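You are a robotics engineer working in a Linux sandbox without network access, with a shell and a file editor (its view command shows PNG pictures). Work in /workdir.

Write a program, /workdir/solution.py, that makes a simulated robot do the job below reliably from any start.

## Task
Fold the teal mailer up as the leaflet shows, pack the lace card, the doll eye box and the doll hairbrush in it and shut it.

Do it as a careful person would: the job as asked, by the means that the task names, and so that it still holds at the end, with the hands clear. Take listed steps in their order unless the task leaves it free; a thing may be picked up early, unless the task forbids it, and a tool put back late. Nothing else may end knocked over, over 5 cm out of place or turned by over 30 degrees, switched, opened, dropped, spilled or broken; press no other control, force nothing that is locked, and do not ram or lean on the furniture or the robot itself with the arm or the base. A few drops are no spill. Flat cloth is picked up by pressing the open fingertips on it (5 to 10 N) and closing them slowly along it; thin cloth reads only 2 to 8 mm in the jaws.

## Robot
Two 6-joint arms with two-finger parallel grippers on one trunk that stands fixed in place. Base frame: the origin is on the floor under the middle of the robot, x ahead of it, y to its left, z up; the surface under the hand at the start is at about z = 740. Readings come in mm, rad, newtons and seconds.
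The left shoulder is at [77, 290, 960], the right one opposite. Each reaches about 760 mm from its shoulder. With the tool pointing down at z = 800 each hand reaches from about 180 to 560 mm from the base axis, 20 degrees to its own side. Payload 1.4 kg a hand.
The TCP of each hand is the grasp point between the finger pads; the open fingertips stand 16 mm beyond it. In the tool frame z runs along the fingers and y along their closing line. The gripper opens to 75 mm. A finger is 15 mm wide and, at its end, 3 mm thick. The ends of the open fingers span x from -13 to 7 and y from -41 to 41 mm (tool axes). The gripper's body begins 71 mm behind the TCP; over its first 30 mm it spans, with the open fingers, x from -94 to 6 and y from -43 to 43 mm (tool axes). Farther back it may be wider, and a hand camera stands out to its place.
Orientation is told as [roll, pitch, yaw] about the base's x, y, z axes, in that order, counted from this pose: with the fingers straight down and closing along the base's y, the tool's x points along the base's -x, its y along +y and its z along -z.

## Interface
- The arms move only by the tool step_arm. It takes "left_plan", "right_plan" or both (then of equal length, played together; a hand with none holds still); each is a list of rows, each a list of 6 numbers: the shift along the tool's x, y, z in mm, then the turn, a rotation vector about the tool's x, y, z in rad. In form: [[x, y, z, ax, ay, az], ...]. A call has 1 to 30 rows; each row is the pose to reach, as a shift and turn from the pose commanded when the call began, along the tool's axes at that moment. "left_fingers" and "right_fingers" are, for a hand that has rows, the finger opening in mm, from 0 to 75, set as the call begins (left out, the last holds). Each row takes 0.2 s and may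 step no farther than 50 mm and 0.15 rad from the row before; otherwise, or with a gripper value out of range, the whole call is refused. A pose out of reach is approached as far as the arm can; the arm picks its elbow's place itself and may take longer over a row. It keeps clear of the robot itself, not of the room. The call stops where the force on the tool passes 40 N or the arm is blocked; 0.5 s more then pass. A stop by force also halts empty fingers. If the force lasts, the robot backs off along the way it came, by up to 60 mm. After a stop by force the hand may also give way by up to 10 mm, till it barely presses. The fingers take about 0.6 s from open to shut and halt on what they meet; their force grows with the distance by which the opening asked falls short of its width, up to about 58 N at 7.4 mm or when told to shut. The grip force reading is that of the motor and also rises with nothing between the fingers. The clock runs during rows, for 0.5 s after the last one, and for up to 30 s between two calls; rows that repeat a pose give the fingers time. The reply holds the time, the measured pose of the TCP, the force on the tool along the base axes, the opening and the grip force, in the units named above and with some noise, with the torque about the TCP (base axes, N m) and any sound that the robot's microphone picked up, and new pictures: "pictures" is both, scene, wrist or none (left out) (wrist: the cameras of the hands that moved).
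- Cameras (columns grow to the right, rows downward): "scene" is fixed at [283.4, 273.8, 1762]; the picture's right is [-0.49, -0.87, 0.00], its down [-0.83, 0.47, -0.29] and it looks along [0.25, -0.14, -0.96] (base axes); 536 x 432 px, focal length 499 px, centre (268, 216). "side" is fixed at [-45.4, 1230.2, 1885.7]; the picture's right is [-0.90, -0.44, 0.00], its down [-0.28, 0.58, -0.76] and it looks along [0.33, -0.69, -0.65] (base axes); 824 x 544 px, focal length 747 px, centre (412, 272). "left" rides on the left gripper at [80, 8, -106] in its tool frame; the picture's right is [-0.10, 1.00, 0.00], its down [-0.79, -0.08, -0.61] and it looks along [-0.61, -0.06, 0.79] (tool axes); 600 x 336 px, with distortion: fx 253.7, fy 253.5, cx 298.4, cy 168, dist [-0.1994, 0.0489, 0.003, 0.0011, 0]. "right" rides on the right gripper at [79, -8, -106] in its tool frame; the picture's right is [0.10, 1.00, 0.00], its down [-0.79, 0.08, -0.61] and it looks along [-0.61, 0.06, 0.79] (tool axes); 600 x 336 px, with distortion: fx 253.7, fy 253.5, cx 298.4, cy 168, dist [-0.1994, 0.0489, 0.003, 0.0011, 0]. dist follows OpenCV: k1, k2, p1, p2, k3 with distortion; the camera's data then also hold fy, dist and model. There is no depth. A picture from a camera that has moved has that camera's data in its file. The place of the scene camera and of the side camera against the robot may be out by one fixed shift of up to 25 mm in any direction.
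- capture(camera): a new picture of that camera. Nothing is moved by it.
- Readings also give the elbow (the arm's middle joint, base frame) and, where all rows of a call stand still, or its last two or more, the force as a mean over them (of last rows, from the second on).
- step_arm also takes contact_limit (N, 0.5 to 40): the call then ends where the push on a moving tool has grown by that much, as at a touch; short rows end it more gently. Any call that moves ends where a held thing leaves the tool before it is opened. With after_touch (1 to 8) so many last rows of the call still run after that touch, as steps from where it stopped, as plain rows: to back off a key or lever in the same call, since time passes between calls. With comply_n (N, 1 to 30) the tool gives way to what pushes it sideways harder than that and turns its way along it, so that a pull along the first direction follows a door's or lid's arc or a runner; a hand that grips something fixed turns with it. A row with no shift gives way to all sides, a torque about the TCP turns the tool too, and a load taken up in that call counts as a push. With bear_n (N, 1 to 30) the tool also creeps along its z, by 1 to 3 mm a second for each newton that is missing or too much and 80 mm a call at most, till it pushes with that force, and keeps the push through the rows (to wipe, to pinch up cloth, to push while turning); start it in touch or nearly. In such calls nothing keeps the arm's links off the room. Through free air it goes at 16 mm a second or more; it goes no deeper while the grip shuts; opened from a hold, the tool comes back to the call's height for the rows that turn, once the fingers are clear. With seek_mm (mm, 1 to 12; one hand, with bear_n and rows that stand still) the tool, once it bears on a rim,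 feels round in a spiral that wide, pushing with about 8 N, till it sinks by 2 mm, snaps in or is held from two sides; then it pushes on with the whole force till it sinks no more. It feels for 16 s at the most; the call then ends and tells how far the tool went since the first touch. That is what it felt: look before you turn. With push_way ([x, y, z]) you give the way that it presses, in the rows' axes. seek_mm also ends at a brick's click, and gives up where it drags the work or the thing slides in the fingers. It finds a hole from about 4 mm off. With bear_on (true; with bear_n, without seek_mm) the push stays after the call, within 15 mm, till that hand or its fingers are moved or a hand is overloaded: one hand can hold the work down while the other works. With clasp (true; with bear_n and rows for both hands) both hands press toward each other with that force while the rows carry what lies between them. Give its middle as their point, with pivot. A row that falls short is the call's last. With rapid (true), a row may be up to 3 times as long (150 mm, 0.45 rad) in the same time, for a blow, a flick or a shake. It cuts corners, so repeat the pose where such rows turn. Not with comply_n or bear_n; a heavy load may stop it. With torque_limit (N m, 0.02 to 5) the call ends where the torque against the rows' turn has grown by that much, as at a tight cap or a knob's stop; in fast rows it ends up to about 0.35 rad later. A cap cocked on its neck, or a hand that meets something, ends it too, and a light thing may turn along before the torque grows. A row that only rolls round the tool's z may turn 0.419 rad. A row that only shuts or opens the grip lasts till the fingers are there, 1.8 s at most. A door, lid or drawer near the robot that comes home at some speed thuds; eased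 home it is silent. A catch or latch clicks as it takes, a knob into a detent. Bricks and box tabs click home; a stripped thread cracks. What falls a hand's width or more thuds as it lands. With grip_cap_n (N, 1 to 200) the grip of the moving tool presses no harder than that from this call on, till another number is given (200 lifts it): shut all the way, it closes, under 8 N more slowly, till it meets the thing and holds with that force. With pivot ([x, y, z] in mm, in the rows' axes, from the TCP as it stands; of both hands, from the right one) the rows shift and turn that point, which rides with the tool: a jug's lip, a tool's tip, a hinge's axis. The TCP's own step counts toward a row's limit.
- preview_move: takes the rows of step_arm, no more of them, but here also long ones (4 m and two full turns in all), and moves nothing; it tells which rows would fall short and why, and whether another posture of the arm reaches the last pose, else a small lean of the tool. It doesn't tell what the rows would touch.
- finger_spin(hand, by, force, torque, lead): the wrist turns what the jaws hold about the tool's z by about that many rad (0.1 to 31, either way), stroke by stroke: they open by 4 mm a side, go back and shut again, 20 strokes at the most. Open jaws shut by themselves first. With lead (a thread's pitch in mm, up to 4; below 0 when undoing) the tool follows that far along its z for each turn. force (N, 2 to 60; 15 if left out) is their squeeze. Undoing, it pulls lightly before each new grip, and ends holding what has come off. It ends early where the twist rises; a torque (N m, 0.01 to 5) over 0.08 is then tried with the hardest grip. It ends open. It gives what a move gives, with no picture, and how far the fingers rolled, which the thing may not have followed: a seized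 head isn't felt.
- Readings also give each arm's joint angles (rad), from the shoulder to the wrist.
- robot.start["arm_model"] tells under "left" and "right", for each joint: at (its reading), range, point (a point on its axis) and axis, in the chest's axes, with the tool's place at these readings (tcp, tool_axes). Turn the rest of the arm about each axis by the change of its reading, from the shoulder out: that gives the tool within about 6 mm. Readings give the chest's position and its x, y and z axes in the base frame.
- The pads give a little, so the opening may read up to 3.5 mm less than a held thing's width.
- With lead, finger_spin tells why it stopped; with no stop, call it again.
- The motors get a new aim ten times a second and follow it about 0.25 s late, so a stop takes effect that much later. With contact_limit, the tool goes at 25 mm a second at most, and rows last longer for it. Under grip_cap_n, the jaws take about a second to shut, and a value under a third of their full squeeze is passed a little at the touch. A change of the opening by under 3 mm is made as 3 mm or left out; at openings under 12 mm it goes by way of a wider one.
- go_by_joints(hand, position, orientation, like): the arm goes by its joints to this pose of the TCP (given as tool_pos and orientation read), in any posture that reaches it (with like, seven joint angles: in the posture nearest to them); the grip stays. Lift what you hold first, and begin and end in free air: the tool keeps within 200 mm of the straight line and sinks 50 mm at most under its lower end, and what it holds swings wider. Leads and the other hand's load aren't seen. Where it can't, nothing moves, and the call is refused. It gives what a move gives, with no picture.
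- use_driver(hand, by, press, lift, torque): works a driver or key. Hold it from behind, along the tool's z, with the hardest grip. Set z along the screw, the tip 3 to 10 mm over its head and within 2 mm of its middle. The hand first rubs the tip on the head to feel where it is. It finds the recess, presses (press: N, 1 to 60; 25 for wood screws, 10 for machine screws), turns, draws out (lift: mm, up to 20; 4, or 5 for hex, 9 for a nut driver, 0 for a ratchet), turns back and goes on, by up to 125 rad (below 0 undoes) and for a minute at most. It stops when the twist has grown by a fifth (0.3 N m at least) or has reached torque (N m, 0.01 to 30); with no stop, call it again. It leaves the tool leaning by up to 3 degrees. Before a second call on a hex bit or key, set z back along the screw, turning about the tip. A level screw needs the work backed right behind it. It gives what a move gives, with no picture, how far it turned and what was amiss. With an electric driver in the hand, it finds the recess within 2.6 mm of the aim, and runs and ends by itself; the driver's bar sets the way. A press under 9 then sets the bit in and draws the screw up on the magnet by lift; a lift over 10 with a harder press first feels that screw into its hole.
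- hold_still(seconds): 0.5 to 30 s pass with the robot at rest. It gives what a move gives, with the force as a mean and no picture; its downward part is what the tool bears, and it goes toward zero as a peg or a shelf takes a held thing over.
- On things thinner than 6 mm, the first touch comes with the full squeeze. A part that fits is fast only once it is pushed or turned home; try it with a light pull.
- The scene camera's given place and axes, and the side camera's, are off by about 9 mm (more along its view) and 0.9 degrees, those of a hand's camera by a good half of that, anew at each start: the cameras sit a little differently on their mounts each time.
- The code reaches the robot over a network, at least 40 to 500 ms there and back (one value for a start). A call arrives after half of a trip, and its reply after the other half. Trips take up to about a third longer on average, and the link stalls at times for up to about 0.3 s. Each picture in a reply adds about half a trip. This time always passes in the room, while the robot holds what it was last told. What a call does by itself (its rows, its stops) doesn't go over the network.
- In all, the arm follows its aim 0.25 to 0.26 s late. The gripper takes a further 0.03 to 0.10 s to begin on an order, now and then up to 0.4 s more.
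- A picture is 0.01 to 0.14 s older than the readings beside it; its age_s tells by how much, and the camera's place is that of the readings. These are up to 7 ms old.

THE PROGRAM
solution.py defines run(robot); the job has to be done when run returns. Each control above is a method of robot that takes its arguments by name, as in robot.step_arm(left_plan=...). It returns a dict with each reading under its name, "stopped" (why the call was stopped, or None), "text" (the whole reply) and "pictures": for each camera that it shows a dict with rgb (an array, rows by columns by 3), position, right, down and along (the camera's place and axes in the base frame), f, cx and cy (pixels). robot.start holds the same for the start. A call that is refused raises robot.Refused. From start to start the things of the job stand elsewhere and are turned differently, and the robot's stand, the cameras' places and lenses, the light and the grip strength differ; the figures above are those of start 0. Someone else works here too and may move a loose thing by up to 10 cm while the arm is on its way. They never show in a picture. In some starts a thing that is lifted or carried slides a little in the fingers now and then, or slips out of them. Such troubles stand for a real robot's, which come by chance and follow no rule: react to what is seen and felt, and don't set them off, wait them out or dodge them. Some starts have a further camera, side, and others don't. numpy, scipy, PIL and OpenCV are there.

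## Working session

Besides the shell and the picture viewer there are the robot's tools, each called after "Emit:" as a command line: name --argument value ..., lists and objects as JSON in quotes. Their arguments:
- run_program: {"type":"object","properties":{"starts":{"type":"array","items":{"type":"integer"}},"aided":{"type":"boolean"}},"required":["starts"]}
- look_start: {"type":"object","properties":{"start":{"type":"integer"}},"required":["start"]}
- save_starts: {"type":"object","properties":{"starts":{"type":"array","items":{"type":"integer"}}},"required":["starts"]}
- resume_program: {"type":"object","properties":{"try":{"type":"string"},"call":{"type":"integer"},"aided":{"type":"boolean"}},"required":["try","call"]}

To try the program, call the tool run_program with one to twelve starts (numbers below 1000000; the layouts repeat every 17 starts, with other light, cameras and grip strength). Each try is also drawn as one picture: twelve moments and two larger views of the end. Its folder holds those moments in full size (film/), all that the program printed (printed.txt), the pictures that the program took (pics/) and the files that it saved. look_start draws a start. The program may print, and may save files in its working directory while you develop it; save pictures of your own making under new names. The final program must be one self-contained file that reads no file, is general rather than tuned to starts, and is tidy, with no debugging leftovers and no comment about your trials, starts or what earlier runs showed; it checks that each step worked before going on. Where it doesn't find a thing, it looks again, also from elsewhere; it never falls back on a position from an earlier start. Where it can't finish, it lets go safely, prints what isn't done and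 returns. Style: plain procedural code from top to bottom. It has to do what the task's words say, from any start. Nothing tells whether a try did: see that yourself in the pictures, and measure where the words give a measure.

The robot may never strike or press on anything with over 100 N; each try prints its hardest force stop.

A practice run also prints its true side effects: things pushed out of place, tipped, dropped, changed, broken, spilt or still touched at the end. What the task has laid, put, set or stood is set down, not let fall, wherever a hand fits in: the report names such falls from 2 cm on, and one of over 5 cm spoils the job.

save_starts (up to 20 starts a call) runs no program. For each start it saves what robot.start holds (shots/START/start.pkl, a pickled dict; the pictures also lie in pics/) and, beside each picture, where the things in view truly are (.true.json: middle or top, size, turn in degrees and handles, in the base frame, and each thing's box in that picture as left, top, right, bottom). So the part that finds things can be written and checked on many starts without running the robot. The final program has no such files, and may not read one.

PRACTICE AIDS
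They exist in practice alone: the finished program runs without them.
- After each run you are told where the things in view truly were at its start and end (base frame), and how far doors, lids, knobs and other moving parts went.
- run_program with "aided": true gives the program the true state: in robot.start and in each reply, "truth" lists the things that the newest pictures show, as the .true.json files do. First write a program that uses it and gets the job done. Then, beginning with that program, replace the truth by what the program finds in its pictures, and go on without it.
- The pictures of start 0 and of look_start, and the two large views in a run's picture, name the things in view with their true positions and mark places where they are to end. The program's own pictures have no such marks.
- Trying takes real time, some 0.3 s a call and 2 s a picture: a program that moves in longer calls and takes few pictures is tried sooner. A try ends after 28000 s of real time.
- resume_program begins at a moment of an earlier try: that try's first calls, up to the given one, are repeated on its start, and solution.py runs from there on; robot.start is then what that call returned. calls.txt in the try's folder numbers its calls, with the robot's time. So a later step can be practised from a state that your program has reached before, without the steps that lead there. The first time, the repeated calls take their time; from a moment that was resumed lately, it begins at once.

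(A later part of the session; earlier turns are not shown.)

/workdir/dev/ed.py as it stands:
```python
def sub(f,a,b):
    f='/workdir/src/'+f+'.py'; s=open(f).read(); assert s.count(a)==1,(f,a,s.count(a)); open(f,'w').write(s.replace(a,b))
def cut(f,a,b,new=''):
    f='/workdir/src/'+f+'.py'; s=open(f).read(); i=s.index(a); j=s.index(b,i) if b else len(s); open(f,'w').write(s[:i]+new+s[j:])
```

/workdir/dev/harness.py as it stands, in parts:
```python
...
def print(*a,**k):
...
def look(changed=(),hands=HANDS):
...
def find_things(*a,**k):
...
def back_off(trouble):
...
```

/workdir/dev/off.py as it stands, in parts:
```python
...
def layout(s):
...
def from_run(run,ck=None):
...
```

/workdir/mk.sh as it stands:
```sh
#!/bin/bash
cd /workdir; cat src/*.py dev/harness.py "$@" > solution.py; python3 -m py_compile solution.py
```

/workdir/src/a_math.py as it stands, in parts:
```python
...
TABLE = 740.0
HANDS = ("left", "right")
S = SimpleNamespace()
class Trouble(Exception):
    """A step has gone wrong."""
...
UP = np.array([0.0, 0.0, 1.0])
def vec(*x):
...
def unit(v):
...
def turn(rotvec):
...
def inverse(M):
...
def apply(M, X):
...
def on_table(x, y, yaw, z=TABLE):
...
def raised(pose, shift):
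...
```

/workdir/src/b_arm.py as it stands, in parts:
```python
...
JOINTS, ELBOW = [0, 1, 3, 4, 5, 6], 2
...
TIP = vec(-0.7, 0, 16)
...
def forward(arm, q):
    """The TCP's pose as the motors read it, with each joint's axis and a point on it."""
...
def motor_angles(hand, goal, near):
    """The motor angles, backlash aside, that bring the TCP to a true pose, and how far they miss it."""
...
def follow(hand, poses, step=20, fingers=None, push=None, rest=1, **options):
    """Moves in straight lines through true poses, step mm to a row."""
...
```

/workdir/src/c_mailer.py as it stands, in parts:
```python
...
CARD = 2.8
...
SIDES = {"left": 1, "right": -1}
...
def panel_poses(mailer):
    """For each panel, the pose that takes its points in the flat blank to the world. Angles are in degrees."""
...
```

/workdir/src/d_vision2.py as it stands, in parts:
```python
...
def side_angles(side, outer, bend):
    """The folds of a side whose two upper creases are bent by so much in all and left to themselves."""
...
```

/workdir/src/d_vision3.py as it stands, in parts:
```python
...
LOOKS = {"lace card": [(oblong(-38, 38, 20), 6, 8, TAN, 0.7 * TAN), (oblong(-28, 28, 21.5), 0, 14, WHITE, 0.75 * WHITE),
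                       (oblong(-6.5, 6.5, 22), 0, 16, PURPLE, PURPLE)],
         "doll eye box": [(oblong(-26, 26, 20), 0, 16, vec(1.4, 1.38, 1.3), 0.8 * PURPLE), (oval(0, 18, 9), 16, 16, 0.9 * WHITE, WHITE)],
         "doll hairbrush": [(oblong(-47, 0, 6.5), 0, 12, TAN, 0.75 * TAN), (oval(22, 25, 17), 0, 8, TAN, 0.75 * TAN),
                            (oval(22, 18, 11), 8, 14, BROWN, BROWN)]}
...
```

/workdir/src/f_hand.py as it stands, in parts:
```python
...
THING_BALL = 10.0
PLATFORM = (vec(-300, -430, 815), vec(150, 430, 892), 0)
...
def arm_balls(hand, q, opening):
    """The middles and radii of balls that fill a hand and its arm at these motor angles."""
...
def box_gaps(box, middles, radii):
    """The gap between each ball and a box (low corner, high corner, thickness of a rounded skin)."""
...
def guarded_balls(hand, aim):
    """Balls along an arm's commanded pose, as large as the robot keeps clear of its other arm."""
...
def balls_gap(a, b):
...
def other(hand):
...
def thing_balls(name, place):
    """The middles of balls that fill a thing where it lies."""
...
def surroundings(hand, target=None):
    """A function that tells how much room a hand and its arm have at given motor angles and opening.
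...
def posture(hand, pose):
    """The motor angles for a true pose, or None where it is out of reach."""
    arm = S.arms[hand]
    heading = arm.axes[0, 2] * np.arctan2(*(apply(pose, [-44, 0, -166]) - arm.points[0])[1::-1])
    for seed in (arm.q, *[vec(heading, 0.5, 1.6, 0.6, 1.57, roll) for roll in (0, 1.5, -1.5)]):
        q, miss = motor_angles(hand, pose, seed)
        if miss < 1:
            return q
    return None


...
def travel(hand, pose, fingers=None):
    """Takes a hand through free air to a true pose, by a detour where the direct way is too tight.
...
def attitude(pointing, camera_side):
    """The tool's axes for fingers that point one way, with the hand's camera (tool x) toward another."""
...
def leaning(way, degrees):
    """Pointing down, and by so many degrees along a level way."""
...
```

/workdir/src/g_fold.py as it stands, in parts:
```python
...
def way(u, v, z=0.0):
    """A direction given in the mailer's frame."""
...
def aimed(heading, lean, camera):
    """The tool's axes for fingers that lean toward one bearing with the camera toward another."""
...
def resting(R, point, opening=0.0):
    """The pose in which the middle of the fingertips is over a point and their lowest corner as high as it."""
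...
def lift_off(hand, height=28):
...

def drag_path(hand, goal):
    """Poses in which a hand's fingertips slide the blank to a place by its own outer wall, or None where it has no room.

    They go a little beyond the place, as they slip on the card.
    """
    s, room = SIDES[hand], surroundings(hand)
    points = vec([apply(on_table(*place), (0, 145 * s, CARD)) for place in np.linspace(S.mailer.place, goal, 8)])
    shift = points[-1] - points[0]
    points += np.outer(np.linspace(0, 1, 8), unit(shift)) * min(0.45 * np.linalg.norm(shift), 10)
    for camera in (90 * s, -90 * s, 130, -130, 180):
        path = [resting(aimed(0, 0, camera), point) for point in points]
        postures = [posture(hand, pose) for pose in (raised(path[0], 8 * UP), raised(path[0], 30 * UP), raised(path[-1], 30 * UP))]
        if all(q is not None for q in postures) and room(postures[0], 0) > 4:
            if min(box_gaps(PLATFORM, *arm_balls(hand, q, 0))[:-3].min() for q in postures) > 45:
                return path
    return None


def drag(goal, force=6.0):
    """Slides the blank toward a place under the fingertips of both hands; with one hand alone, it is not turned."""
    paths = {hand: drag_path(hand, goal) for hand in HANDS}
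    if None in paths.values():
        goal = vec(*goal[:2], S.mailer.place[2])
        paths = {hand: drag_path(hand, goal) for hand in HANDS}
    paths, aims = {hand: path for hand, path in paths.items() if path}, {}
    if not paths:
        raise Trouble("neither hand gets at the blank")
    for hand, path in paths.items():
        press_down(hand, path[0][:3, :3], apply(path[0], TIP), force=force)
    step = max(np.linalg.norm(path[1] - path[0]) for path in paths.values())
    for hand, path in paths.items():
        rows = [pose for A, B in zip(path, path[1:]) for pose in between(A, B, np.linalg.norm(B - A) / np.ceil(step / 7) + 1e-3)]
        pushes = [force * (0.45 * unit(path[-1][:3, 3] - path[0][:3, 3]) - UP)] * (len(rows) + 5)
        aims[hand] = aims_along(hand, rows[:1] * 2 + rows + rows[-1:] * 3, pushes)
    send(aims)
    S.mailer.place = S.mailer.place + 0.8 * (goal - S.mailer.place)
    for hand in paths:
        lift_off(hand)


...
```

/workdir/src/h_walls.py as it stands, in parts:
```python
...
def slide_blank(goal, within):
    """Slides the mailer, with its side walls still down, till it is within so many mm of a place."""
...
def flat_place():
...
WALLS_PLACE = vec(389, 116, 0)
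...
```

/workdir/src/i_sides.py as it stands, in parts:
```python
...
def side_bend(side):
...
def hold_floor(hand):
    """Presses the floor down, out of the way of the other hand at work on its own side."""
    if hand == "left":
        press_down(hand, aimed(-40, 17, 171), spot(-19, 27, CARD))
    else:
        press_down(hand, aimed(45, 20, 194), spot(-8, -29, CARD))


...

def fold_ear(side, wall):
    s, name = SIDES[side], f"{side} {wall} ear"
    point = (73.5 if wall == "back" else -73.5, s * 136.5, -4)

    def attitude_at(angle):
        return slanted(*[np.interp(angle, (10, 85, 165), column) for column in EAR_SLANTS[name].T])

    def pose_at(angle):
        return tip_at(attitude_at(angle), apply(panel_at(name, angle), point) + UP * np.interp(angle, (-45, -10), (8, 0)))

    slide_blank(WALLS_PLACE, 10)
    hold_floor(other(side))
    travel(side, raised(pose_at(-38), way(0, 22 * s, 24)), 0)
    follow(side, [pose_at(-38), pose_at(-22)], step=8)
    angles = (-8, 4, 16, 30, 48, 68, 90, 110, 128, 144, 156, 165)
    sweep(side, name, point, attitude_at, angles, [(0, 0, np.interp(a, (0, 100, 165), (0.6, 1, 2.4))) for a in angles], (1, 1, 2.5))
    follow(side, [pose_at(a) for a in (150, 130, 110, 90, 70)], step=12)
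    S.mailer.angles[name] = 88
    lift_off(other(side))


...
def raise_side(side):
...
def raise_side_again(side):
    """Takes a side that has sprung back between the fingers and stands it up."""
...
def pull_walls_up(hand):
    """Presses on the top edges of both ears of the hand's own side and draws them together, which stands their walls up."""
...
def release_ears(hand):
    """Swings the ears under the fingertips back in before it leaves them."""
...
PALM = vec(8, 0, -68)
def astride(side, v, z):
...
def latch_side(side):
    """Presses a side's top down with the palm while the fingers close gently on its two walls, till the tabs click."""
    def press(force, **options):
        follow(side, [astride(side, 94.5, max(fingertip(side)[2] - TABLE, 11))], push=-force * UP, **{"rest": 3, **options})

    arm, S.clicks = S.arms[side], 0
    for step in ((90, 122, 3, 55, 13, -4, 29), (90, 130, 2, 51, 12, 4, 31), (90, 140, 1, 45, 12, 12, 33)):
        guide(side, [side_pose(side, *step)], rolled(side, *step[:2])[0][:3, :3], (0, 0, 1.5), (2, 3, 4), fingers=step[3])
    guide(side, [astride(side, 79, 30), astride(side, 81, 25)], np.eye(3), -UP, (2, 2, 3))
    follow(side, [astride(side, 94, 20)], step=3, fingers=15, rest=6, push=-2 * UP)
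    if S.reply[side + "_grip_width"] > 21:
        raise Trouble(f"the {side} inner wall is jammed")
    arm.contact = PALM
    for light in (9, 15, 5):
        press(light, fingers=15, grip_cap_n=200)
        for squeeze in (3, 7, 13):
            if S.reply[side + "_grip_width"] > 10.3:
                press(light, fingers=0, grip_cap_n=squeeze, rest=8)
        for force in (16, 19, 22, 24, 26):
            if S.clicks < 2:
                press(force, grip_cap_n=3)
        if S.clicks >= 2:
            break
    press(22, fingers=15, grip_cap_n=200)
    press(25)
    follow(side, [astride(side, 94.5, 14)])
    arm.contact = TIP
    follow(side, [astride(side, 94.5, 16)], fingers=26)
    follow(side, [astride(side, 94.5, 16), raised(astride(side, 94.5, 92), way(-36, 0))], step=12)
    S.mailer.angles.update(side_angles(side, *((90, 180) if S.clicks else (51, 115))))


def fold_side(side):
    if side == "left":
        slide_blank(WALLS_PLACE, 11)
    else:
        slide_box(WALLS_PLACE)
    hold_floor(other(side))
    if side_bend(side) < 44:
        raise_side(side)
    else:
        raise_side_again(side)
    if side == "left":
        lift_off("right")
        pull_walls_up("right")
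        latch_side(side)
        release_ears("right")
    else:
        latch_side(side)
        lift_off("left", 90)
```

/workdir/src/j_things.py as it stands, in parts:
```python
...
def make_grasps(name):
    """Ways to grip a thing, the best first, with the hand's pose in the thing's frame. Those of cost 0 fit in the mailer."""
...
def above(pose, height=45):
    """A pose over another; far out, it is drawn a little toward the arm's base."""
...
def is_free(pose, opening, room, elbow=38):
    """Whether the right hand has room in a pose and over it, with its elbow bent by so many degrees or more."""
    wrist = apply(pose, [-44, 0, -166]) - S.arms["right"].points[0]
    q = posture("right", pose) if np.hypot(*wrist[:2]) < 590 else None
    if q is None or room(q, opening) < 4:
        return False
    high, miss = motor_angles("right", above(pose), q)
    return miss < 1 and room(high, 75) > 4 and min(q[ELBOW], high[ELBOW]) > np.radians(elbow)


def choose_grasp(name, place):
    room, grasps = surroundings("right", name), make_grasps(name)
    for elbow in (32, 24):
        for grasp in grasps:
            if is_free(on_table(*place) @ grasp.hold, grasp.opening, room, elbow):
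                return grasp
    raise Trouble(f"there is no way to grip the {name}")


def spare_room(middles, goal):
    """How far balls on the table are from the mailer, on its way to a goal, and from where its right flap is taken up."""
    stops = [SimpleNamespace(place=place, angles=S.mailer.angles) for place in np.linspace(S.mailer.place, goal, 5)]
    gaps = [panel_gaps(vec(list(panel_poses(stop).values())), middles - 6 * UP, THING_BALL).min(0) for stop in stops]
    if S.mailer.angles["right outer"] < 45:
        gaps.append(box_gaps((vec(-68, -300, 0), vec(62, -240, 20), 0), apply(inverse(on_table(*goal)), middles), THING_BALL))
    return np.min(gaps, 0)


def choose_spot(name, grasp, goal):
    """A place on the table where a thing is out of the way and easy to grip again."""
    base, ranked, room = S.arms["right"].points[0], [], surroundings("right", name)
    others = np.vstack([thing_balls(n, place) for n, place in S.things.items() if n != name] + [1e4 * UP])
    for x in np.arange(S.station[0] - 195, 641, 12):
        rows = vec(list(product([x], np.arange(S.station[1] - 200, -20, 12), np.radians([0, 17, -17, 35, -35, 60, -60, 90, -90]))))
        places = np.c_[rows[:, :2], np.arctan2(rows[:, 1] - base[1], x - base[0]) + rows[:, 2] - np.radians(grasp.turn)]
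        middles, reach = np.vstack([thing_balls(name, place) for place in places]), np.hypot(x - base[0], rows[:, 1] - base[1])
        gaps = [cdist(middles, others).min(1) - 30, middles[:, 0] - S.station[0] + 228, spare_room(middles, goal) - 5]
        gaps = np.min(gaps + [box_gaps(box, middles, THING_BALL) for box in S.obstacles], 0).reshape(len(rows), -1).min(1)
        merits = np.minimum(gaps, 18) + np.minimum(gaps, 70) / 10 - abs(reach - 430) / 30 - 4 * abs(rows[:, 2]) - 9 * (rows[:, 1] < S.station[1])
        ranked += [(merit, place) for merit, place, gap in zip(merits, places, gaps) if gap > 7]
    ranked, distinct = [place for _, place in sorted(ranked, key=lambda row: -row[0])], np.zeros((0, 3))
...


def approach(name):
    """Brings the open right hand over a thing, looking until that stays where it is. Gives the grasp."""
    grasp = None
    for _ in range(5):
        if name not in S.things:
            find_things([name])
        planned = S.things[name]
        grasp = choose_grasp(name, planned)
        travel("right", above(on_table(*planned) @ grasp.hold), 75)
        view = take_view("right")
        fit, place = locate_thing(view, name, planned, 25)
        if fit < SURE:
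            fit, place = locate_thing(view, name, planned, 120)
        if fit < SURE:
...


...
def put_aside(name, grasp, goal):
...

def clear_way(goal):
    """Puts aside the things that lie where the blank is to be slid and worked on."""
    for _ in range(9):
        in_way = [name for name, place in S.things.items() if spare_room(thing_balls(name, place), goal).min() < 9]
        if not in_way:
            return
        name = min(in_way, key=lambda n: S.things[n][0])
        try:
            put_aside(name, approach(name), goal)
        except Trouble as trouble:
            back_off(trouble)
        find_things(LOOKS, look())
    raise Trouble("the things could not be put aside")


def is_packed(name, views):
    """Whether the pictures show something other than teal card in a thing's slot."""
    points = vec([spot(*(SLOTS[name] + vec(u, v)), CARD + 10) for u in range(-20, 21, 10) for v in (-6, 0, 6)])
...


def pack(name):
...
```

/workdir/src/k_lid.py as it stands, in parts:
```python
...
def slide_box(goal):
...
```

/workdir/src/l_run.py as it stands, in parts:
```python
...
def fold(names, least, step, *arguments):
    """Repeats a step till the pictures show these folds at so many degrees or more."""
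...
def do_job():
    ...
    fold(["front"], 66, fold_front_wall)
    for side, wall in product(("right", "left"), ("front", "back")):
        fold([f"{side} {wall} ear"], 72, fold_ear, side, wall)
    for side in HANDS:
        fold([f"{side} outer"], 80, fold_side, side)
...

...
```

```bash
cd /workdir && cat > tmp/p1.py <<'EOF'
import sys; sys.path.insert(0,'dev')
from ed import *
# ---- ears
sub('i_sides','''    s, name = SIDES[side], f"{side} {wall} ear"
    point =''','''    s, name = SIDES[side], f"{side} {wall} ear"
    point =''')
sub('i_sides','''    slide_blank(WALLS_PLACE, 10)
    hold_floor(other(side))
    travel(side, raised(pose_at(-38), way(0, 22 * s, 24)), 0)
    follow(side, [pose_at(-38), pose_at(-22)], step=8)
    angles = (-8, 4, 16, 30, 48, 68, 90, 110, 128, 144, 156, 165)
''','''    hold_floor(other(side))
    start = S.mailer.angles[name] * (S.mailer.angles[name] > 12)
    travel(side, raised(pose_at(start - 38), way(0, 22 * s, 24)), 0)
    follow(side, [pose_at(start - 38), pose_at(start - 22)], step=8)
    angles = [angle for angle in (-8, 4, 16, 30, 48, 68, 90, 110, 128, 144, 156, 165) if angle > start - 15]
''')
sub('i_sides','''    """Presses the floor down, out of the way of the other hand at work on its own side."""
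''','''    """Slides the mailer to where both hands reach it and presses its floor down, out of the other hand's way."""
    if S.mailer.angles["left outer"] > 80:
        slide_box(WALLS_PLACE)
    else:
        slide_blank(WALLS_PLACE, 11)
''')
cut('i_sides','''    if S.reply[side + "_grip_width"] > 21:''',None,'''    if S.reply[side + "_grip_width"] > 21:
        raise Trouble(f"the {side} inner wall is jammed")
    arm.contact = PALM
    for light in (9, 15, 5, 12):
        press(light, fingers=15)
        for squeeze in (3, 7, 13):
            if S.reply[side + "_grip_width"] > 10.3:
                press(light, fingers=0, grip_cap_n=squeeze, rest=8)
        if S.reply[side + "_grip_width"] < 6:
            raise Trouble(f"the {side} walls are not between the fingers")
        for force in (16, 19, 22, 24):
            if S.clicks < 2:
                press(force, grip_cap_n=3)
        press(24, fingers=13.5, grip_cap_n=200)
        press(26)
        if S.clicks >= 2:
            break
    press(14)
    S.mailer.angles.update(side_angles(side, *((90, 180) if S.clicks else (51, 115))))


def leave_top(side):
    follow(side, [astride(side, 94.5, 14)])
    S.arms[side].contact = TIP
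    follow(side, [astride(side, 94.5, 16)], fingers=26)
    follow(side, [astride(side, 94.5, 16), raised(astride(side, 94.5, 92), way(-36, 0))], step=12)


def fold_side(side):
    """Stands a side up against its two ears and latches its inner wall over them."""
    if S.mailer.angles[f"{side} outer"] < 25:
        ears = [f"{side} front ear", f"{side} back ear"]
        look(ears)
        for name in ears:
            fold([name], 78, fold_ear, name)
    hold_floor(other(side))
    if side_bend(side) < 44 or S.mailer.angles[f"{side} outer"] < 25:
        raise_side(side)
    else:
        raise_side_again(side)
    if side == "left":
        lift_off("right")
        pull_walls_up("right")
        latch_side(side)
        release_ears("right")
        leave_top(side)
    else:
        latch_side(side)
        leave_top(side)
        lift_off("left", 90)


''')
sub('i_sides','''def fold_ear(side, wall):
    s, name = SIDES[side], f"{side} {wall} ear"
    point = (73.5 if wall == "back" else -73.5, s * 136.5, -4)
''','''def fold_ear(name):
    side, wall, _ = name.split()
    s = SIDES[side]
    point = (73.5 if wall == "back" else -73.5, s * 136.5, -4)
''')
sub('l_run','''    for side, wall in product(("right", "left"), ("front", "back")):
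        fold([f"{side} {wall} ear"], 72, fold_ear, side, wall)
''','''    for name in ("right front ear", "right back ear", "left front ear", "left back ear"):
        fold([name], 72, fold_ear, name)
''')
# ---- drag
cut('g_fold','def drag_path(hand, goal):','    for hand, path in paths.items():\n        press_down','''# Where a fingertip may bear on the blank to slide it, on the hand's own side: the panel, u and how far out.
DRAG_POINTS = [("{} outer", 0, 145), ("{} outer", 42, 145), ("{} outer", -42, 145), ("{} back ear", 100, 120), ("lid", 190, 60),
               ("floor", 35, 65), ("floor", -35, 65), ("front", -100, 60), ("floor", 0, 0)]


def drag_paths(hand, goal):
    """Yields the poses in which a hand's fingertips can slide the blank to a place, with the motor angles at both ends.

    They go a little beyond the place, as they slip on the card.
    """
    s, room, poses = SIDES[hand], surroundings(hand), panel_poses(S.mailer)
    for (panel, u, v), camera in product(DRAG_POINTS, (90 * s, -90 * s, 130, -130, 180)):
        if apply(poses[panel.format(hand)], (u, v * s, 0))[2] > TABLE + 7:
            continue
        points = vec([apply(on_table(*place), (u, v * s, CARD)) for place in np.linspace(S.mailer.place, goal, 8)])
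        shift = points[-1] - points[0]
        points += np.outer(np.linspace(0, 1, 8), unit(shift)) * min(0.45 * np.linalg.norm(shift), 10)
        path = [resting(aimed(0, 0, camera), point) for point in points]
        postures = [posture(hand, pose) for pose in (raised(path[0], 8 * UP), raised(path[0], 30 * UP), raised(path[-1], 30 * UP))]
        if all(q is not None for q in postures) and room(postures[0], 0) > 4:
            if min(box_gaps(PLATFORM, *arm_balls(hand, q, 0))[:-3].min() for q in postures) > 45:
                yield path, postures[1:]


def plan_drag(goal):
    """The paths of both hands, clear of each other, toward a place or part of the way there."""
    for share in (1, 0.5, 0.25):
        stop = S.mailer.place + share * (goal - S.mailer.place)
        rights = list(drag_paths("right", stop))
        for left, left_ends in drag_paths("left", stop):
            for right, right_ends in rights:
                gaps = [(balls_gap(guarded_balls("left", a), guarded_balls("right", b)), balls_gap(arm_balls("left", a, 0), arm_balls("right", b, 0)))
                        for a, b in zip(left_ends, right_ends)]
                if np.min(gaps) > 30 and np.linalg.norm(apply(left[0], TIP) - apply(right[0], TIP)) > 120:
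                    return {"left": left, "right": right}, stop
    for hand in HANDS:
        for path, _ in drag_paths(hand, stop):
            return {hand: path}, stop
    raise Trouble("neither hand gets at the blank")


def drag(goal, force=6.0):
    """Slides the blank toward a place under the fingertips."""
    (paths, goal), aims = plan_drag(goal), {}
''')
cut('j_things','def clear_way(goal):','def is_packed','''def clear_way(goal):
    """Puts aside the things that lie where the blank is to be slid and worked on, as far as that can be done."""
    tried = []
    while True:
        in_way = [name for name, place in S.things.items() if spare_room(thing_balls(name, place), goal).min() < 9 and tried.count(name) < 3]
        if not in_way:
            return
        name = min(in_way, key=lambda n: (tried.count(n), S.things[n][0]))
        tried.append(name)
        try:
            put_aside(name, approach(name), goal)
        except Trouble as trouble:
            back_off(trouble)
        find_things(LOOKS, look())


''')
EOF
python3 tmp/p1.py && sed -n '/^def drag(/,/^def panel_at/p' src/g_fold.py && cat dev/off.py | head -90 && cat src/d_vision3.py
```

```text
def drag(goal, force=6.0):
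    """Slides the blank toward a place under the fingertips."""
    (paths, goal), aims = plan_drag(goal), {}
    for hand, path in paths.items():
        press_down(hand, path[0][:3, :3], apply(path[0], TIP), force=force)
    step = max(np.linalg.norm(path[1] - path[0]) for path in paths.values())
    for hand, path in paths.items():
        rows = [pose for A, B in zip(path, path[1:]) for pose in between(A, B, np.linalg.norm(B - A) / np.ceil(step / 7) + 1e-3)]
        pushes = [force * (0.45 * unit(path[-1][:3, 3] - path[0][:3, 3]) - UP)] * (len(rows) + 5)
        aims[hand] = aims_along(hand, rows[:1] * 2 + rows + rows[-1:] * 3, pushes)
    send(aims)
    S.mailer.place = S.mailer.place + 0.8 * (goal - S.mailer.place)
    for hand in paths:
        lift_off(hand)


def panel_at(name, angle):
# offline access to the program's code
import sys; sys.path.insert(0,'/workdir/dev')
from util import rundir,load,wr,grid,proj,rect
import pickle,glob,copy,time
for _f in sorted(glob.glob('/workdir/src/*.py')): exec(compile(open(_f).read(),_f,'exec'))
np.set_printoptions(precision=1, suppress=True, linewidth=200)
FINGERTIP = HAND_BALLS[:, 2] > -10; S.caution=0
def nominal():
    d=pickle.load(open('/workdir/shots/0/start.pkl','rb'))
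    S.stand=np.zeros(6); S.arms={h:make_arm(d,h) for h in HANDS}; S.obstacles=[]; S.reply=d; S.things={}
    for h in HANDS: S.arms[h].q=posture(h,PARKED[h]); S.arms[h].goal=PARKED[h]
def check(hand,pose,opening,angles=None,label='',skip=(),mate=None):
    """prints reach margin and clearances of a pose"""
    if angles: S.mailer.angles.update(angles)
    arm=S.arms[hand]; q=posture(hand,pose)
    if q is None: print(label,'UNREACHABLE',pose[:3,3],pose[:3,2]*10); return None
    arm.q=q; arm.opening=opening; m,r=arm_balls(hand,q,opening); n=len(HAND_BALLS); body=np.r_[~FINGERTIP,np.ones(len(r)-n,bool)]
    g=panel_gaps(vec(list(panel_poses(S.mailer).values())),m[body],r[body]).min(1); names=list(PANELS)
    o=[i for i in np.argsort(g) if names[i] not in skip][:2]
    mm,mr=arm_balls(other(hand),S.arms[other(hand)].q,S.arms[other(hand)].opening)
    mg=np.minimum(q-arm.limits[:,0],arm.limits[:,1]-q)
    print(label,'q',np.degrees(q).round().astype(int),'lim %d'%np.degrees(mg.min()),'table %d'%(m[body,2]-r[body]-TABLE).min(),'plat %d'%box_gaps(PLATFORM,m[:-3],r[:-3]).min(),'mate %d'%(cdist(m,mm)-r[:,None]-mr).min(),' '.join('%s %d'%(names[i],g[i]) for i in o),'ymin %d'%(m[:n+3,1]-r[:n+3]).min() if hand=='right' else '')
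    return q
def held(name,angles,point,pointing,side):
    m=SimpleNamespace(place=S.mailer.place,angles={**S.mailer.angles,**angles})
    return panel_poses(m)[name]@frame(attitude(vec(pointing),vec(side)),point)
def stats(hand,pose,opening):
    arm=S.arms[hand]; q=posture(hand,pose)
    if q is None: return None
    m,r=arm_balls(hand,q,opening); n=len(HAND_BALLS); body=np.r_[HAND_BALLS[:,2]<-35,np.ones(len(r)-n,bool)]
    return np.degrees(np.minimum(q-arm.limits[:,0],arm.limits[:,1]-q).min()),(m[body,2]-r[body]-TABLE).min(),box_gaps(PLATFORM,m[:-3],r[:-3]).min()
def search(LB,spots,idx,n=3,hand='right',heads=range(30,121,15),leans=(25,38,50,57)):
  for u,v in spots:
    res=[]
    for hd in heads:
     for lean in leans:
      for c in range(0,360,30):
        pose=resting(aimed(hd,lean,c),spot(u,v,CARD)); st=stats(hand,pose,0)
        if st is None or st[0]<15 or st[1]<12 or st[2]<35: continue
        m,r=arm_balls(hand,posture(hand,pose),0); keep=np.r_[~FINGERTIP,np.ones(len(r)-len(FINGERTIP),bool)]
        g=min(panel_gaps(P,m[keep],r[keep])[idx].min() for P,_ in LB); g2=min((cdist(m,lm)-r[:,None]-lr).min() for _,(lm,lr) in LB)
        res.append((int(min(g,g2-5)),u,v,hd,lean,c,np.round(st),int(g),int(g2)))
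    res.sort(key=lambda r:-r[0]); [print(r) for r in res[:n]]
def shot(hand,pose,op=0): return (vec(list(panel_poses(S.mailer).values())),arm_balls(hand,posture(hand,pose),op))
def gaps(shots,skip={}):
    """shots: list of (angles, {hand:(pose,opening)}); returns dict of worst gaps"""
    out={}
    def put(k,v): out[k]=min(out.get(k,999),v)
    names=list(PANELS)
    for ang,hands in shots:
        P=vec(list(panel_poses(SimpleNamespace(place=S.mailer.place,angles={**S.mailer.angles,**ang})).values())); B={}
        G={}
        for h,(pose,op,*push) in hands.items():
            arm=S.arms[h]; key=(h,pose.tobytes(),op)
            if key not in CACHE:
                q=posture(h,pose); CACHE[key]=None if q is None else (q,arm_balls(h,q,op))
                if q is not None: arm.q=q
            if CACHE[key] is None: put(h+' reach',-99); continue
            q,(m,r)=CACHE[key]; B[h]=(m,r); n=len(HAND_BALLS); aim=q
            if push:
                M,ax,pt=forward(arm,q); aim=q+np.cross(ax,apply(M,TIP)-pt)@push[0]/1000/STIFFNESS
                ma,ra=arm_balls(h,aim,op); put(h+' plat aim',box_gaps(PLATFORM,ma[:-3],ra[:-3]).min()-20); put(h+' lim aim',np.degrees(np.minimum(aim-arm.limits[:,0],arm.limits[:,1]-aim).min())+5)
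            G[h]=guarded_balls(h,aim)
            put(h+' lim',np.degrees(np.minimum(q-arm.limits[:,0],arm.limits[:,1]-q).min()))
            body=np.r_[HAND_BALLS[:,2]<-35,np.ones(len(r)-n,bool)]
            put(h+' table',(m[body,2]-r[body]-TABLE).min()); put(h+' plat',box_gaps(PLATFORM,m[:-3],r[:-3]).min()-20)
            for k,b in OBST.items(): put(h+' '+k,box_gaps(b,m,r).min()-8)
            g=panel_gaps(P,m,r)
            for i,nm in enumerate(names): put(h+':'+nm,(g[i][body].min()+5 if nm in skip.get(h,()) else g[i].min()))
        if len(B)==2: put('guard',balls_gap(G['left'],G['right'])+5); put('mate',(cdist(B['left'][0],B['right'][0])-B['left'][1][:,None]-B['right'][1]).min())
    return out
CACHE={}; OBST={}
def worst(g,n=5): return ' '.join('%s %d;'%(k,v) for k,v in sorted(g.items(),key=lambda kv:kv[1])[:n])
def climb(f,x,step,n=300,seed=0,lo=None,hi=None):
    rnd=np.random.default_rng(seed); x=vec(x); step=vec(step)
    def sc(x):
        v=vec(list(f(x).values())); return -4*np.log(np.exp(-np.clip(v,-99,200)/4).sum())
    b=sc(x)
    for i in range(n):
        y=x+step*rnd.normal(size=len(x))*(rnd.random(len(x))<.4)*(1-.7*i/n)
        if lo is not None: y=np.clip(y,lo,hi)
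        s=sc(y)
        if s>b: x,b=y,s
    CACHE.clear(); return x,b

def dev_view(v):
    v=copy.copy(v); return develop(v,[arm_balls(h,v.qs[h],v.openings[h]) for h in HANDS])
def tname(k): return k.replace(' wall top',' top').replace(' wall','').replace('lid wing','wing').replace('tuck flap','tuck')
def overlay(v,cam=None,mailer=None,s=2,reach=1.5):
    cam=v.camera if cam is None else cam; mailer=mailer or S.mailer
# ---------------------------------------------------------------- finding the things and the furniture

def oblong(first, last, half):
    return vec([(first, -half), (last, -half), (last, half), (first, half)])


def oval(middle, long, short):
    angles = np.linspace(0, 2 * np.pi, 16, endpoint=False)
    return np.c_[middle + long * np.cos(angles), short * np.sin(angles)]


# Each thing's parts: outline, bottom, top, and the colours of top and sides relative to the table's.
TAN, WHITE, PURPLE, BROWN = vec(1.25, 1, 0.68), vec(1.3, 1.3, 1.27), vec(0.38, 0.3, 0.52), vec(0.6, 0.46, 0.32)
LOOKS = {"lace card": [(oblong(-38, 38, 20), 6, 8, TAN, 0.7 * TAN), (oblong(-28, 28, 21.5), 0, 14, WHITE, 0.75 * WHITE),
                       (oblong(-6.5, 6.5, 22), 0, 16, PURPLE, PURPLE)],
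         "doll eye box": [(oblong(-26, 26, 20), 0, 16, vec(1.4, 1.38, 1.3), 0.8 * PURPLE), (oval(0, 18, 9), 16, 16, 0.9 * WHITE, WHITE)],
         "doll hairbrush": [(oblong(-47, 0, 6.5), 0, 12, TAN, 0.75 * TAN), (oval(22, 25, 17), 0, 8, TAN, 0.75 * TAN),
                            (oval(22, 18, 11), 8, 14, BROWN, BROWN)]}
SIZES = {"lace card": (76, 44), "doll eye box": (52, 40), "doll hairbrush": (94, 34)}
THING_MIDDLE, SURE = TABLE + 8, 0.55


def contrast(ratios):
    """Colours relative to the table's, as logarithms in which hue counts for more than brightness."""
    logs = np.log(ratios)
    level = logs.mean(-1, keepdims=True)
    return np.clip(level, -0.7, 0.3) + 2.5 * (logs - level)


def contrast_map(view, corner, size, pitch):
    """The contrast to the table on the plane through the things' middles; 0 where that is hidden, teal or furniture."""
    rgb, clear = [from_above(view, image, corner, size, THING_MIDDLE, pitch)
                  for image in (view.picture["rgb"] + np.float32(4), view.free * (view.tint < 0.22))]
    x, y = np.meshgrid(*[corner[i] + np.arange(0, size[i], pitch) - S.station[i] for i in (0, 1)], indexing="ij")
    clear = (clear > 0.9) & (x > -222) & (x < 285) & ((y > np.where(x > 185, 68, 30)) | ((abs(x - 85) < 90) & (abs(y + 145) < 105)))
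    if clear.sum() < 50:
        return 0 * rgb
    rough = contrast(np.maximum(rgb, 4) / np.median(rgb[clear], axis=0))
    bare = (clear & (abs(rough).max(2) < 0.2)).astype(np.float32)[..., None]
    table, weight = [cv2.blur(image, (int(90 / pitch),) * 2) for image in (rough * bare, bare)]
    return ((rough - table / (weight[..., None] + 0.05)) * clear[..., None]).astype(np.float32)


def thing_picture(name, yaw, parallax, pitch, blur):
    """How a thing should look in a contrast map, and the patch of the map by which that is judged."""
    half = int((58 + 9 * abs(parallax).max()) / pitch)
    image = np.zeros((2 * half + 1, 2 * half + 1, 3), np.float32)
    for z in range(0, 17, 2):
        for outline, bottom, top, top_colour, side_colour in LOOKS[name]:
            if bottom <= z <= top:
                cells = (outline @ turn([0, 0, yaw])[:2, :2].T + (z - 8) * parallax) / pitch + half
                colour = contrast(top_colour if z == top else side_colour).tolist()
                cv2.fillPoly(image, [np.round(16 * cells[:, ::-1]).astype(np.int32)], colour, shift=4)
    patch = cv2.dilate(image.any(2).astype(np.float32), cv2.getStructuringElement(cv2.MORPH_ELLIPSE, (1 + 2 * int(7 / pitch),) * 2))
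    return cv2.GaussianBlur(image, (0, 0), blur / pitch), patch


def match_thing(view, name, middle, reach, yaws, pitch, taken):
    """How well (up to 1) a thing fits a view near a point, but not at taken ones, and at which place (x, y, yaw)."""
    sight = vec(*middle[:2], THING_MIDDLE) - view.camera[:3, 3]
    parallax, blur = np.clip(sight[:2] / -sight[2], -3, 3), np.linalg.norm(sight) / view.picture["f"]
    corner = vec(middle[:2]) - reach - 62 - 9 * abs(parallax).max()
    seen = contrast_map(view, corner, 2 * (middle[:2] - corner), pitch)
    for place in taken:
        cv2.circle(seen, ((place[:2] - corner)[::-1] / pitch).astype(int).tolist(), int(38 / pitch), (0, 0, 0), -1)
    best = -1, None
    for yaw in yaws:
        image, patch = thing_picture(name, yaw, parallax, pitch, blur)
        energy = cv2.matchTemplate((seen ** 2).sum(2), patch, cv2.TM_CCORR) + (image ** 2).sum()
        _, fit, _, (column, row) = cv2.minMaxLoc(2 * cv2.matchTemplate(seen, image, cv2.TM_CCORR) / energy)
        if fit > best[0]:
            best = fit, vec(*(corner + pitch * (vec(row, column) + len(image) // 2)), yaw)
    return best


def best_match(view, name, middle, reach, taken=()):
    yaws = np.radians(np.arange(0, 360 if name == "doll hairbrush" else 180, 15))
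    place = match_thing(view, name, middle, reach, yaws, 2.5, taken)[1]
    return match_thing(view, name, place, 8, place[2] + np.radians(np.arange(-12, 13, 2)), 1.0, taken)


def locate_thing(view, name, middle, reach):
    """The best fit of a thing, and its place, where none of the other things fits better."""
    taken = []
    for _ in LOOKS:
        fit, place = best_match(view, name, middle, reach, taken)
        if fit < SURE or all(best_match(view, rival, place, 8, taken)[0] < fit for rival in LOOKS if rival != name):
            return fit, place
        taken.append(place)
    return 0, place


# The other work on the table, counted from the middle of the nearer row of red hair strips: boxes with a rounded skin.
FURNITURE = [((-174, -38, 0), (174, 33, 27), 0), ((-80, -142, 87), (-80, -142, 87), 73), ((-205, -190, 0), (-20, -95, 70), 0),
             ((178, -360, 0), (330, 70, 130), 0), ((212, -360, 0), (330, 70, 280), 0), ((272, 232, 0), (400, 663, 280), 0),
             ((-174, -326, 0), (174, -250, 27), 0)]


def locate_station(views):
    """The middle of the row of red strips that has no other to its left, and how well it was seen."""
    corner, size, pitch, red, seen = vec(100, -700), (750, 1000), 3.0, 0, 0.01
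    for view in views:
        rgb = view.picture["rgb"].astype(np.float32)
        red += from_above(view, (rgb[..., 0] > 1.7 * rgb[..., 1] + 5) * view.free, corner, size, TABLE + 18, pitch)
        seen += from_above(view, view.free, corner, size, TABLE + 18, pitch)
    row = np.zeros((141, 121), np.float32)
    for x in np.arange(-140, 141, 56):
        for y, weight in ((0, 1), (288, -1)):
            cv2.ellipse(row, (12 + round(y / pitch), 70 + round(x / pitch)), (8, 5), 0, 0, 360, weight, -1)
    _, fit, _, (column, line) = cv2.minMaxLoc(cv2.matchTemplate(red / seen, cv2.GaussianBlur(row, (0, 0), 2), cv2.TM_CCORR))
    return corner + pitch * vec(line + 70, column + 12), fit / (row > 0).sum()
```

```bash
cd /workdir && sed -n '/^def layout/,$p' dev/off.py | head -60; cat tmp/t3.py
```

```text
def layout(s):
    nominal(); T=shot_truth(s); S.station=vec(STATIONS[s]); m=T['teal mailer']
    S.obstacles=[(vec(lo)+(*S.station,TABLE),vec(hi)+(*S.station,TABLE),r) for lo,hi,r in FURNITURE]
    S.mailer=make_mailer(m['centre'][0]-3.5,m['centre'][1]+4,np.radians(m['yaw']+90))
    S.things={k:vec(*T[k]['centre'][:2],np.radians(T[k]['yaw'])) for k in LOOKS}
    for h in HANDS: S.arms[h].aim=S.arms[h].q
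BOXED=dict(front=88,back=88,**{f'{s} {n}':90 for s in SIDES for n in ('outer','top','inner','front ear','back ear')},**{'left wing':27})
def from_run(run,ck=None):
    d=rundir(run)
    vars(S).update(pickle.load(open(d+f'/ck_{ck}.pkl','rb')) if ck else pickle.load(open(d+'/log.pkl','rb'))['S'])
    for a in S.arms.values(): a.usable=a.limits.copy(); a.usable[2,0]=np.radians(21)
def at_call(run,n):
    e=[e for e in load(run)['log'] if e['n']==n][0]
    for h in HANDS: a=S.arms[h]; a.q=e['q'][h]; a.aim=e['aim'][h]; a.opening=e['r'][h+'_grip_width']
def why(hand,q,opening=0):
    m,r=arm_balls(hand,q,opening); mate=S.arms[other(hand)]; g=panel_gaps(vec(list(panel_poses(S.mailer).values())),m,r).min(1)
    d={'table':(m[:,2]-TABLE-r).min(),**dict(zip(PANELS,g)),**{n:(cdist(thing_balls(n,p),m)-r).min()-THING_BALL for n,p in S.things.items()},'mate':balls_gap((m,r),arm_balls(other(hand),mate.q,mate.opening))-10,
       'guard':balls_gap(guarded_balls(hand,q),guarded_balls(other(hand),mate.aim))+10,'plat':box_gaps(PLATFORM,m[:-3],r[:-3]).min()-15,**{f'obst{i}':box_gaps(b,m,r).min() for i,b in enumerate(S.obstacles)}}
    return worst(d,5)
exec(open('/workdir/dev/off.py').read())
def desc(g,place):
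    R=(on_table(*place)@g.hold)[:3,:3]; return f"c{g.cost:.1f} t{g.turn}"
for s in map(int,sys.argv[1:]) if len(sys.argv)>1 else range(17):
    layout(s); goal=vec(min(379,S.station[0]-57),113,0); row=f'{s:2d}'; t0=time.time()
    def stage(k,goal):
        g=choose_grasp(k,S.things[k]); p=choose_spot(k,g,goal); r=f" {k[-4:]} {desc(g,S.things[k])}->{p[0]:.0f},{p[1]:.0f} ({spare_room(thing_balls(k,p),goal).min():.0f});"; S.things[k]=p; return r
    for k in sorted(LOOKS,key=lambda k:S.things[k][0]):
        if spare_room(thing_balls(k,S.things[k]),goal).min()<9:
            try: row+=stage(k,goal)
            except Trouble as e: row+=f' !!{e}'
    row+=' || '; S.mailer=make_mailer(390,80,-.05); S.mailer.angles.update(BOXED)
    for k in list(LOOKS):
        try:
            for i in range(3):
                g=choose_grasp(k,S.things[k])
                if g.cost==0: break
                row+=stage(k,S.mailer.place)
            else: row+=' !!never clean'
        except Trouble as e: row+=f' !!{e}'
        del S.things[k]
    print(row,'%.0fs'%(time.time()-t0))
```

```bash
cd /workdir && cat > tmp/t4.py <<'EOF'
exec(open('/workdir/dev/off.py').read())
rnd=np.random.default_rng(0)
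for s in range(17):
  for k in range(3):
    layout(s); goal=vec(min(379,S.station[0]-57),113,0); t0=time.time(); S.things={}
    if k: S.mailer.place+=np.r_[rnd.normal(0,45,2),rnd.normal(0,.15)]; S.mailer.place[0]=max(S.mailer.place[0],S.station[0]-225+100)
    p=S.mailer.place.copy()
    try:
        paths,stop=plan_drag(goal)
        loc={h:apply(inverse(on_table(*p)),apply(P[0],TIP))[:2].round().astype(int).tolist() for h,P in paths.items()}
        sh=np.linalg.norm((stop-p)[:2])/np.linalg.norm((goal-p)[:2])
        if len(paths)<2 or sh<.99 or loc!={'left':[0,145],'right':[0,-145]}: print(s,k,p[:2].round(),round(np.degrees(p[2])),loc,'%.2f'%sh,'%.1fs'%(time.time()-t0))
    except Trouble as e: print(s,k,p,e)
print(time.time()-t0)
EOF
python3 tmp/t4.py
```

```text
1 0 [342. 264.] 24 {'left': [0, 145], 'right': [-42, -145]} 1.00 4.4s
1 1 [400. 307.] 18 {'left': [0, 145]} 0.25 20.0s
1 2 [300. 236.] 24 {'left': [42, 145], 'right': [0, -145]} 1.00 3.8s
3 0 [408. 276.] -24 {'left': [0, 145], 'right': [-42, -145]} 1.00 6.2s
3 1 [426. 323.] -25 {'left': [0, 145]} 0.25 24.1s
7 1 [459. 253.] -2 {'left': [0, 145]} 0.25 20.3s
7 2 [384. 284.] 13 {'left': [0, 145]} 0.25 19.6s
10 0 [408. 218.] 21 {'left': [0, 145], 'right': [-42, -145]} 1.00 4.6s
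10 1 [389. 165.] 36 {'left': [0, 145], 'right': [-42, -145]} 1.00 4.1s
13 1 [377. 322.] -28 {'left': [0, 145]} 0.25 23.1s
13 2 [346. 215.] -39 {'left': [0, 145], 'right': [42, -145]} 1.00 4.5s
14 1 [300. 273.] 31 {'left': [42, 145], 'right': [-42, -145]} 1.00 4.6s
14 2 [389. 211.] 41 {'left': [0, 145], 'right': [-100, -60]} 0.50 11.3s
16 1 [373.  90.] -44 {'left': [0, 145], 'right': [42, -145]} 1.00 3.2s
16 2 [302. 139.] -23 {'left': [0, 145], 'right': [42, -145]} 1.00 3.2s
3.232827663421631
```

```bash
cd /workdir && cat > tmp/p2.py <<'EOF'
import sys; sys.path.insert(0,'dev')
from ed import *
sub('g_fold','''("floor", 35, 65), ("floor", -35, 65), ("front", -100, 60), ("floor", 0, 0)]''','''("front", -100, 60), ("floor", -35, 65), ("floor", 35, 65), ("floor", 45, 0)]''')
sub('g_fold','def drag_paths(hand, goal):','def drag_paths(hand, goal, choices):')
sub('g_fold','product(DRAG_POINTS, (90','product(choices, (90')
cut('g_fold','def plan_drag(goal):','def drag(goal','''def plan_drag(goal):
    """The paths toward a place or half way there, and their end: for both hands if they have room, else for one, near the middle."""
    for stop in (goal, (S.mailer.place + goal) / 2):
        rights = list(drag_paths("right", stop, DRAG_POINTS))
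        for left, left_ends in drag_paths("left", stop, DRAG_POINTS if rights else []):
            for right, right_ends in rights:
                gaps = [(balls_gap(guarded_balls("left", a), guarded_balls("right", b)), balls_gap(arm_balls("left", a, 0), arm_balls("right", b, 0)))
                        for a, b in zip(left_ends, right_ends)]
                if np.min(gaps) > 30 and np.linalg.norm(apply(left[0], TIP) - apply(right[0], TIP)) > 120:
                    return {"left": left, "right": right}, stop
    stop[2] = S.mailer.place[2]
    for choice, hand in product(DRAG_POINTS[::-1], HANDS):
        for path, _ in drag_paths(hand, stop, [choice]):
            return {hand: path}, stop
    raise Trouble("neither hand gets at the blank")


''')
sub('f_hand','''    heading = arm.axes[0, 2] * np.arctan2(*(apply(pose, [-44, 0, -166]) - arm.points[0])[1::-1])
''','''    wrist = apply(pose, [-44, 0, -166]) - arm.points[0]
    if np.hypot(*wrist[:2]) > 590:
        return None
    heading = arm.axes[0, 2] * np.arctan2(wrist[1], wrist[0])
''')
sub('j_things','''    wrist = apply(pose, [-44, 0, -166]) - S.arms["right"].points[0]
    q = posture("right", pose) if np.hypot(*wrist[:2]) < 590 else None
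''','''    q = posture("right", pose)
''')
EOF
python3 tmp/p2.py; cat > tmp/t5.py <<'EOF'
exec(open('/workdir/dev/off.py').read())
layout(0); a=S.arms['right']; rnd=np.random.default_rng(0)
d=[np.hypot(*(apply(forward(a,q)[0],[-44,0,-166])-a.points[0])[:2]) for q in rnd.uniform(*a.usable.T,(6000,6))]; print(max(d))
from_run('84.1',175); S.caution=0
goal=flat_place(); p=S.mailer.place.copy(); paths,stop=plan_drag(goal); print(p,stop,{h:apply(inverse(on_table(*p)),apply(P[0],TIP))[:2] for h,P in paths.items()})
EOF
python3 tmp/t5.py; python3 tmp/t4.py | grep -v "'right'"
```

```text
606.5495156431984
[346.1 260.2   0.4] [367. 113.   0.] {'left': array([ -0., 145.]), 'right': array([ -42., -145.])}
1 1 [400. 307.] 18 {'left': [45, 0]} 0.50 2.3s
3 1 [426. 323.] -25 {'left': [45, 0]} 0.50 3.8s
7 1 [459. 253.] -2 {'left': [45, 0]} 0.50 3.5s
7 2 [384. 284.] 13 {'left': [45, 0]} 0.50 3.6s
13 1 [377. 322.] -28 {'left': [45, 0]} 0.50 4.9s
2.926851511001587
```

```bash
cd /workdir && cat > tmp/p3.py <<'EOF'
import sys; sys.path.insert(0,'dev')
from ed import *
sub('f_hand','np.hypot(*wrist[:2]) > 590','np.hypot(*wrist[:2]) > 610')
cut('j_things','def choose_grasp(name, place):','def spare_room','''def choose_grasp(name, place):
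    """The best grasp of a thing for which there is room, or None."""
    room, grasps = surroundings("right", name), make_grasps(name)
    for elbow, grasp in product((32, 24), grasps):
        if is_free(on_table(*place) @ grasp.hold, grasp.opening, room, elbow):
            return grasp
    return None


''')
cut('j_things','def choose_spot(name, grasp, goal):','        merits = np.minimum(gaps, 18)','''def clearances(name, places, goal):
    """How far a thing would be from all else at these places."""
    others = np.vstack([thing_balls(n, place) for n, place in S.things.items() if n != name] + [1e4 * UP])
    middles = np.vstack([thing_balls(name, place) for place in places])
    gaps = [cdist(middles, others).min(1) - 30, middles[:, 0] - S.station[0] + 228, spare_room(middles, goal) - 5]
    return np.min(gaps + [box_gaps(box, middles, THING_BALL) for box in S.obstacles], 0).reshape(len(places), -1).min(1)


def choose_spot(name, grasp, goal):
    """A place on the table where a thing is out of the way and easy to grip again."""
    base, ranked, room = S.arms["right"].points[0], [], surroundings("right", name)
    for x in np.arange(S.station[0] - 195, 641, 12):
        rows = vec(list(product([x], np.arange(S.station[1] - 200, -20, 12), np.radians([0, 17, -17, 35, -35, 60, -60, 90, -90]))))
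        places = np.c_[rows[:, :2], np.arctan2(rows[:, 1] - base[1], x - base[0]) + rows[:, 2] - np.radians(grasp.turn)]
        gaps, reach = clearances(name, places, goal), np.hypot(x - base[0], rows[:, 1] - base[1])
''')
sub('j_things','def approach(name):','''def rake(name):
    """Draws a thing that cannot be gripped where it lies toward the open table, under the shut fingers."""
    place, base, room = S.things[name], S.arms["right"].points[0], surroundings("right", name)
    outward, ranked = unit((place - base) * (1, 1, 0)), []
    for angle, length in product(np.radians(np.arange(0, 360, 20)), (45, 75)):
        shift = length * turn([0, 0, angle])[:, 0]
        gaps = clearances(name, place + np.outer(np.linspace(0, 1, 6), shift), S.mailer.place)
        if gaps.min() > min(gaps[0], 0) - 6:
            ranked.append((min(gaps[-1], 45) - abs(np.hypot(*(place + shift - base)[:2]) - 430) / 3, shift))
    for _, shift in sorted(ranked, key=lambda row: -row[0])[:6]:
        for lean, skew in product((30, 45, 15, 58, 0), np.radians((0, 30, -30, 60, -60))):
            ahead = turn([0, 0, skew]) @ outward
            R, top = attitude(leaning(ahead, lean), -ahead), vec(*place[:2], TABLE + 14)
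            if all(is_free(resting(R, point), 0, room, 24) for point in (top, top + shift)):
                press_down("right", R, top, force=4)
                follow("right", [resting(R, top + shift)], step=6, push=1.5 * unit(shift) - 4 * UP, rest=3)
                S.things[name] = place + 0.9 * shift
                return lift_off("right")
    raise Trouble(f"there is no way to get at the {name}")


def approach(name):''')
sub('j_things','''    grasp = None
    for _ in range(5):
''','''    for _ in range(6):
''')
sub('j_things','''        grasp = choose_grasp(name, planned)
''','''        grasp = choose_grasp(name, planned)
        if grasp is None:
            rake(name)
            del S.things[name]
            continue
''')
sub('j_things','''                S.things[name] = place + 0.9 * shift
''','')
EOF
python3 tmp/p3.py; cat > tmp/t6.py <<'EOF'
exec(open('/workdir/dev/off.py').read())
from_run('84.6',757); S.caution=0; print(S.things,S.station,S.mailer.place)
def press_down(h,R,p,force): print('press',p,R[:,2]*10)
def follow(h,poses,**k): print('to',apply(poses[0],TIP))
lift_off=lambda h:0
t=time.time(); print(choose_grasp('doll eye box',S.things['doll eye box']),time.time()-t); rake('doll eye box'); print(time.time()-t)
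EOF
python3 tmp/t6.py
```

```text
{'doll hairbrush': array([ 509.6, -159.4,    0.5]), 'doll eye box': array([ 692.2, -151.8,    0.3])} [ 418. -256.] [384.6  74.9  -0. ]
None 5.5371177196502686Traceback (most recent call last):
  File "/workdir/tmp/t6.py", line 6, in <module>
    t=time.time(); print(choose_grasp('doll eye box',S.things['doll eye box']),time.time()-t); rake('doll eye box'); print(time.time()-t)
                                                                                               ~~~~^^^^^^^^^^^^^^^^
  File "/workdir/src/j_things.py", line 104, in rake
    raise Trouble(f"there is no way to get at the {name}")
Trouble: there is no way to get at the doll eye box
```

```bash
cd /workdir && cat > tmp/t7.py <<'EOF'
exec(open('/workdir/dev/off.py').read())
from_run('84.6',757); S.caution=0; name='doll eye box'
place, base, room = S.things[name], S.arms["right"].points[0], surroundings("right", name); print(base)
outward=unit((place-base)*(1,1,0)); res=[]
for lean,skew,cam in product((15,30,45,58,66),(0,20,-20,40,-40,-60),(0,45,-45,90,-90)):
    ahead=turn([0,0,np.radians(skew)])@outward; R=attitude(leaning(ahead,lean),-ahead)@turn([0,0,np.radians(cam)])
    p=resting(R,vec(*place[:2],TABLE+14)); q=posture('right',p)
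    if q is not None:
        hi,miss=motor_angles('right',above(p),q); res.append((round(room(q,0)),round(room(hi,0)),round(miss),round(np.degrees(q[ELBOW])),lean,skew,cam))
for r in sorted(res)[::-1][:12]: print(r)
EOF
python3 tmp/t7.py
```

```text
[  60.  -300.   919.1]
(16, 24, 0, 38, 58, -40, -90)
(10, 13, 0, 35, 58, -60, 45)
(8, 6, 0, 76, 66, -20, -90)
(8, 5, 0, 49, 45, -20, -45)
(5, 10, 0, 70, 58, -20, -45)
(1, 12, 0, 72, 58, -20, -90)
(-2, -5, 0, 24, 45, -40, 0)
(-3, 26, 0, 41, 58, -40, -45)
(-6, 15, 0, 47, 66, -40, -90)
(-6, 9, 0, 77, 66, -20, -45)
(-7, 18, 0, 45, 66, -60, 45)
(-9, 8, 0, 56, 58, -40, 0)
```

```bash
cd /workdir && cat > tmp/p4.py <<'EOF'
import sys; sys.path.insert(0,'dev')
from ed import *
sub('j_things','''        for lean, skew in product((30, 45, 15, 58, 0), np.radians((0, 30, -30, 60, -60))):
            ahead = turn([0, 0, skew]) @ outward
            R, top = attitude(leaning(ahead, lean), -ahead), vec(*place[:2], TABLE + 14)
''','''        for lean, skew, roll in product((30, 45, 58, 15), np.radians((0, -20, 20, -40, 40, -60)), np.radians((0, -45, 45, -90))):
            ahead = turn([0, 0, skew]) @ outward
            R, top = attitude(leaning(ahead, lean), -ahead) @ turn([0, 0, roll]), vec(*place[:2], TABLE + 14)
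''')
sub('j_things','room(high, 75) > 4','room(high, 75 * (opening > 0)) > 4')
EOF
python3 tmp/p4.py; python3 tmp/t6.py; cat > dev/x.py <<'EOF'
RESUME=('084_start6',757)
def main():
    pack('doll eye box')
EOF
./mk.sh dev/x.py
```

```text
{'doll hairbrush': array([ 509.6, -159.4,    0.5]), 'doll eye box': array([ 692.2, -151.8,    0.3])} [ 418. -256.] [384.6  74.9  -0. ]
None 5.284093379974365
press [ 692.2 -151.8  754. ] [ 7.  -0.8 -7.1]
to [ 634.8 -103.6  759. ]
6.179337024688721
```

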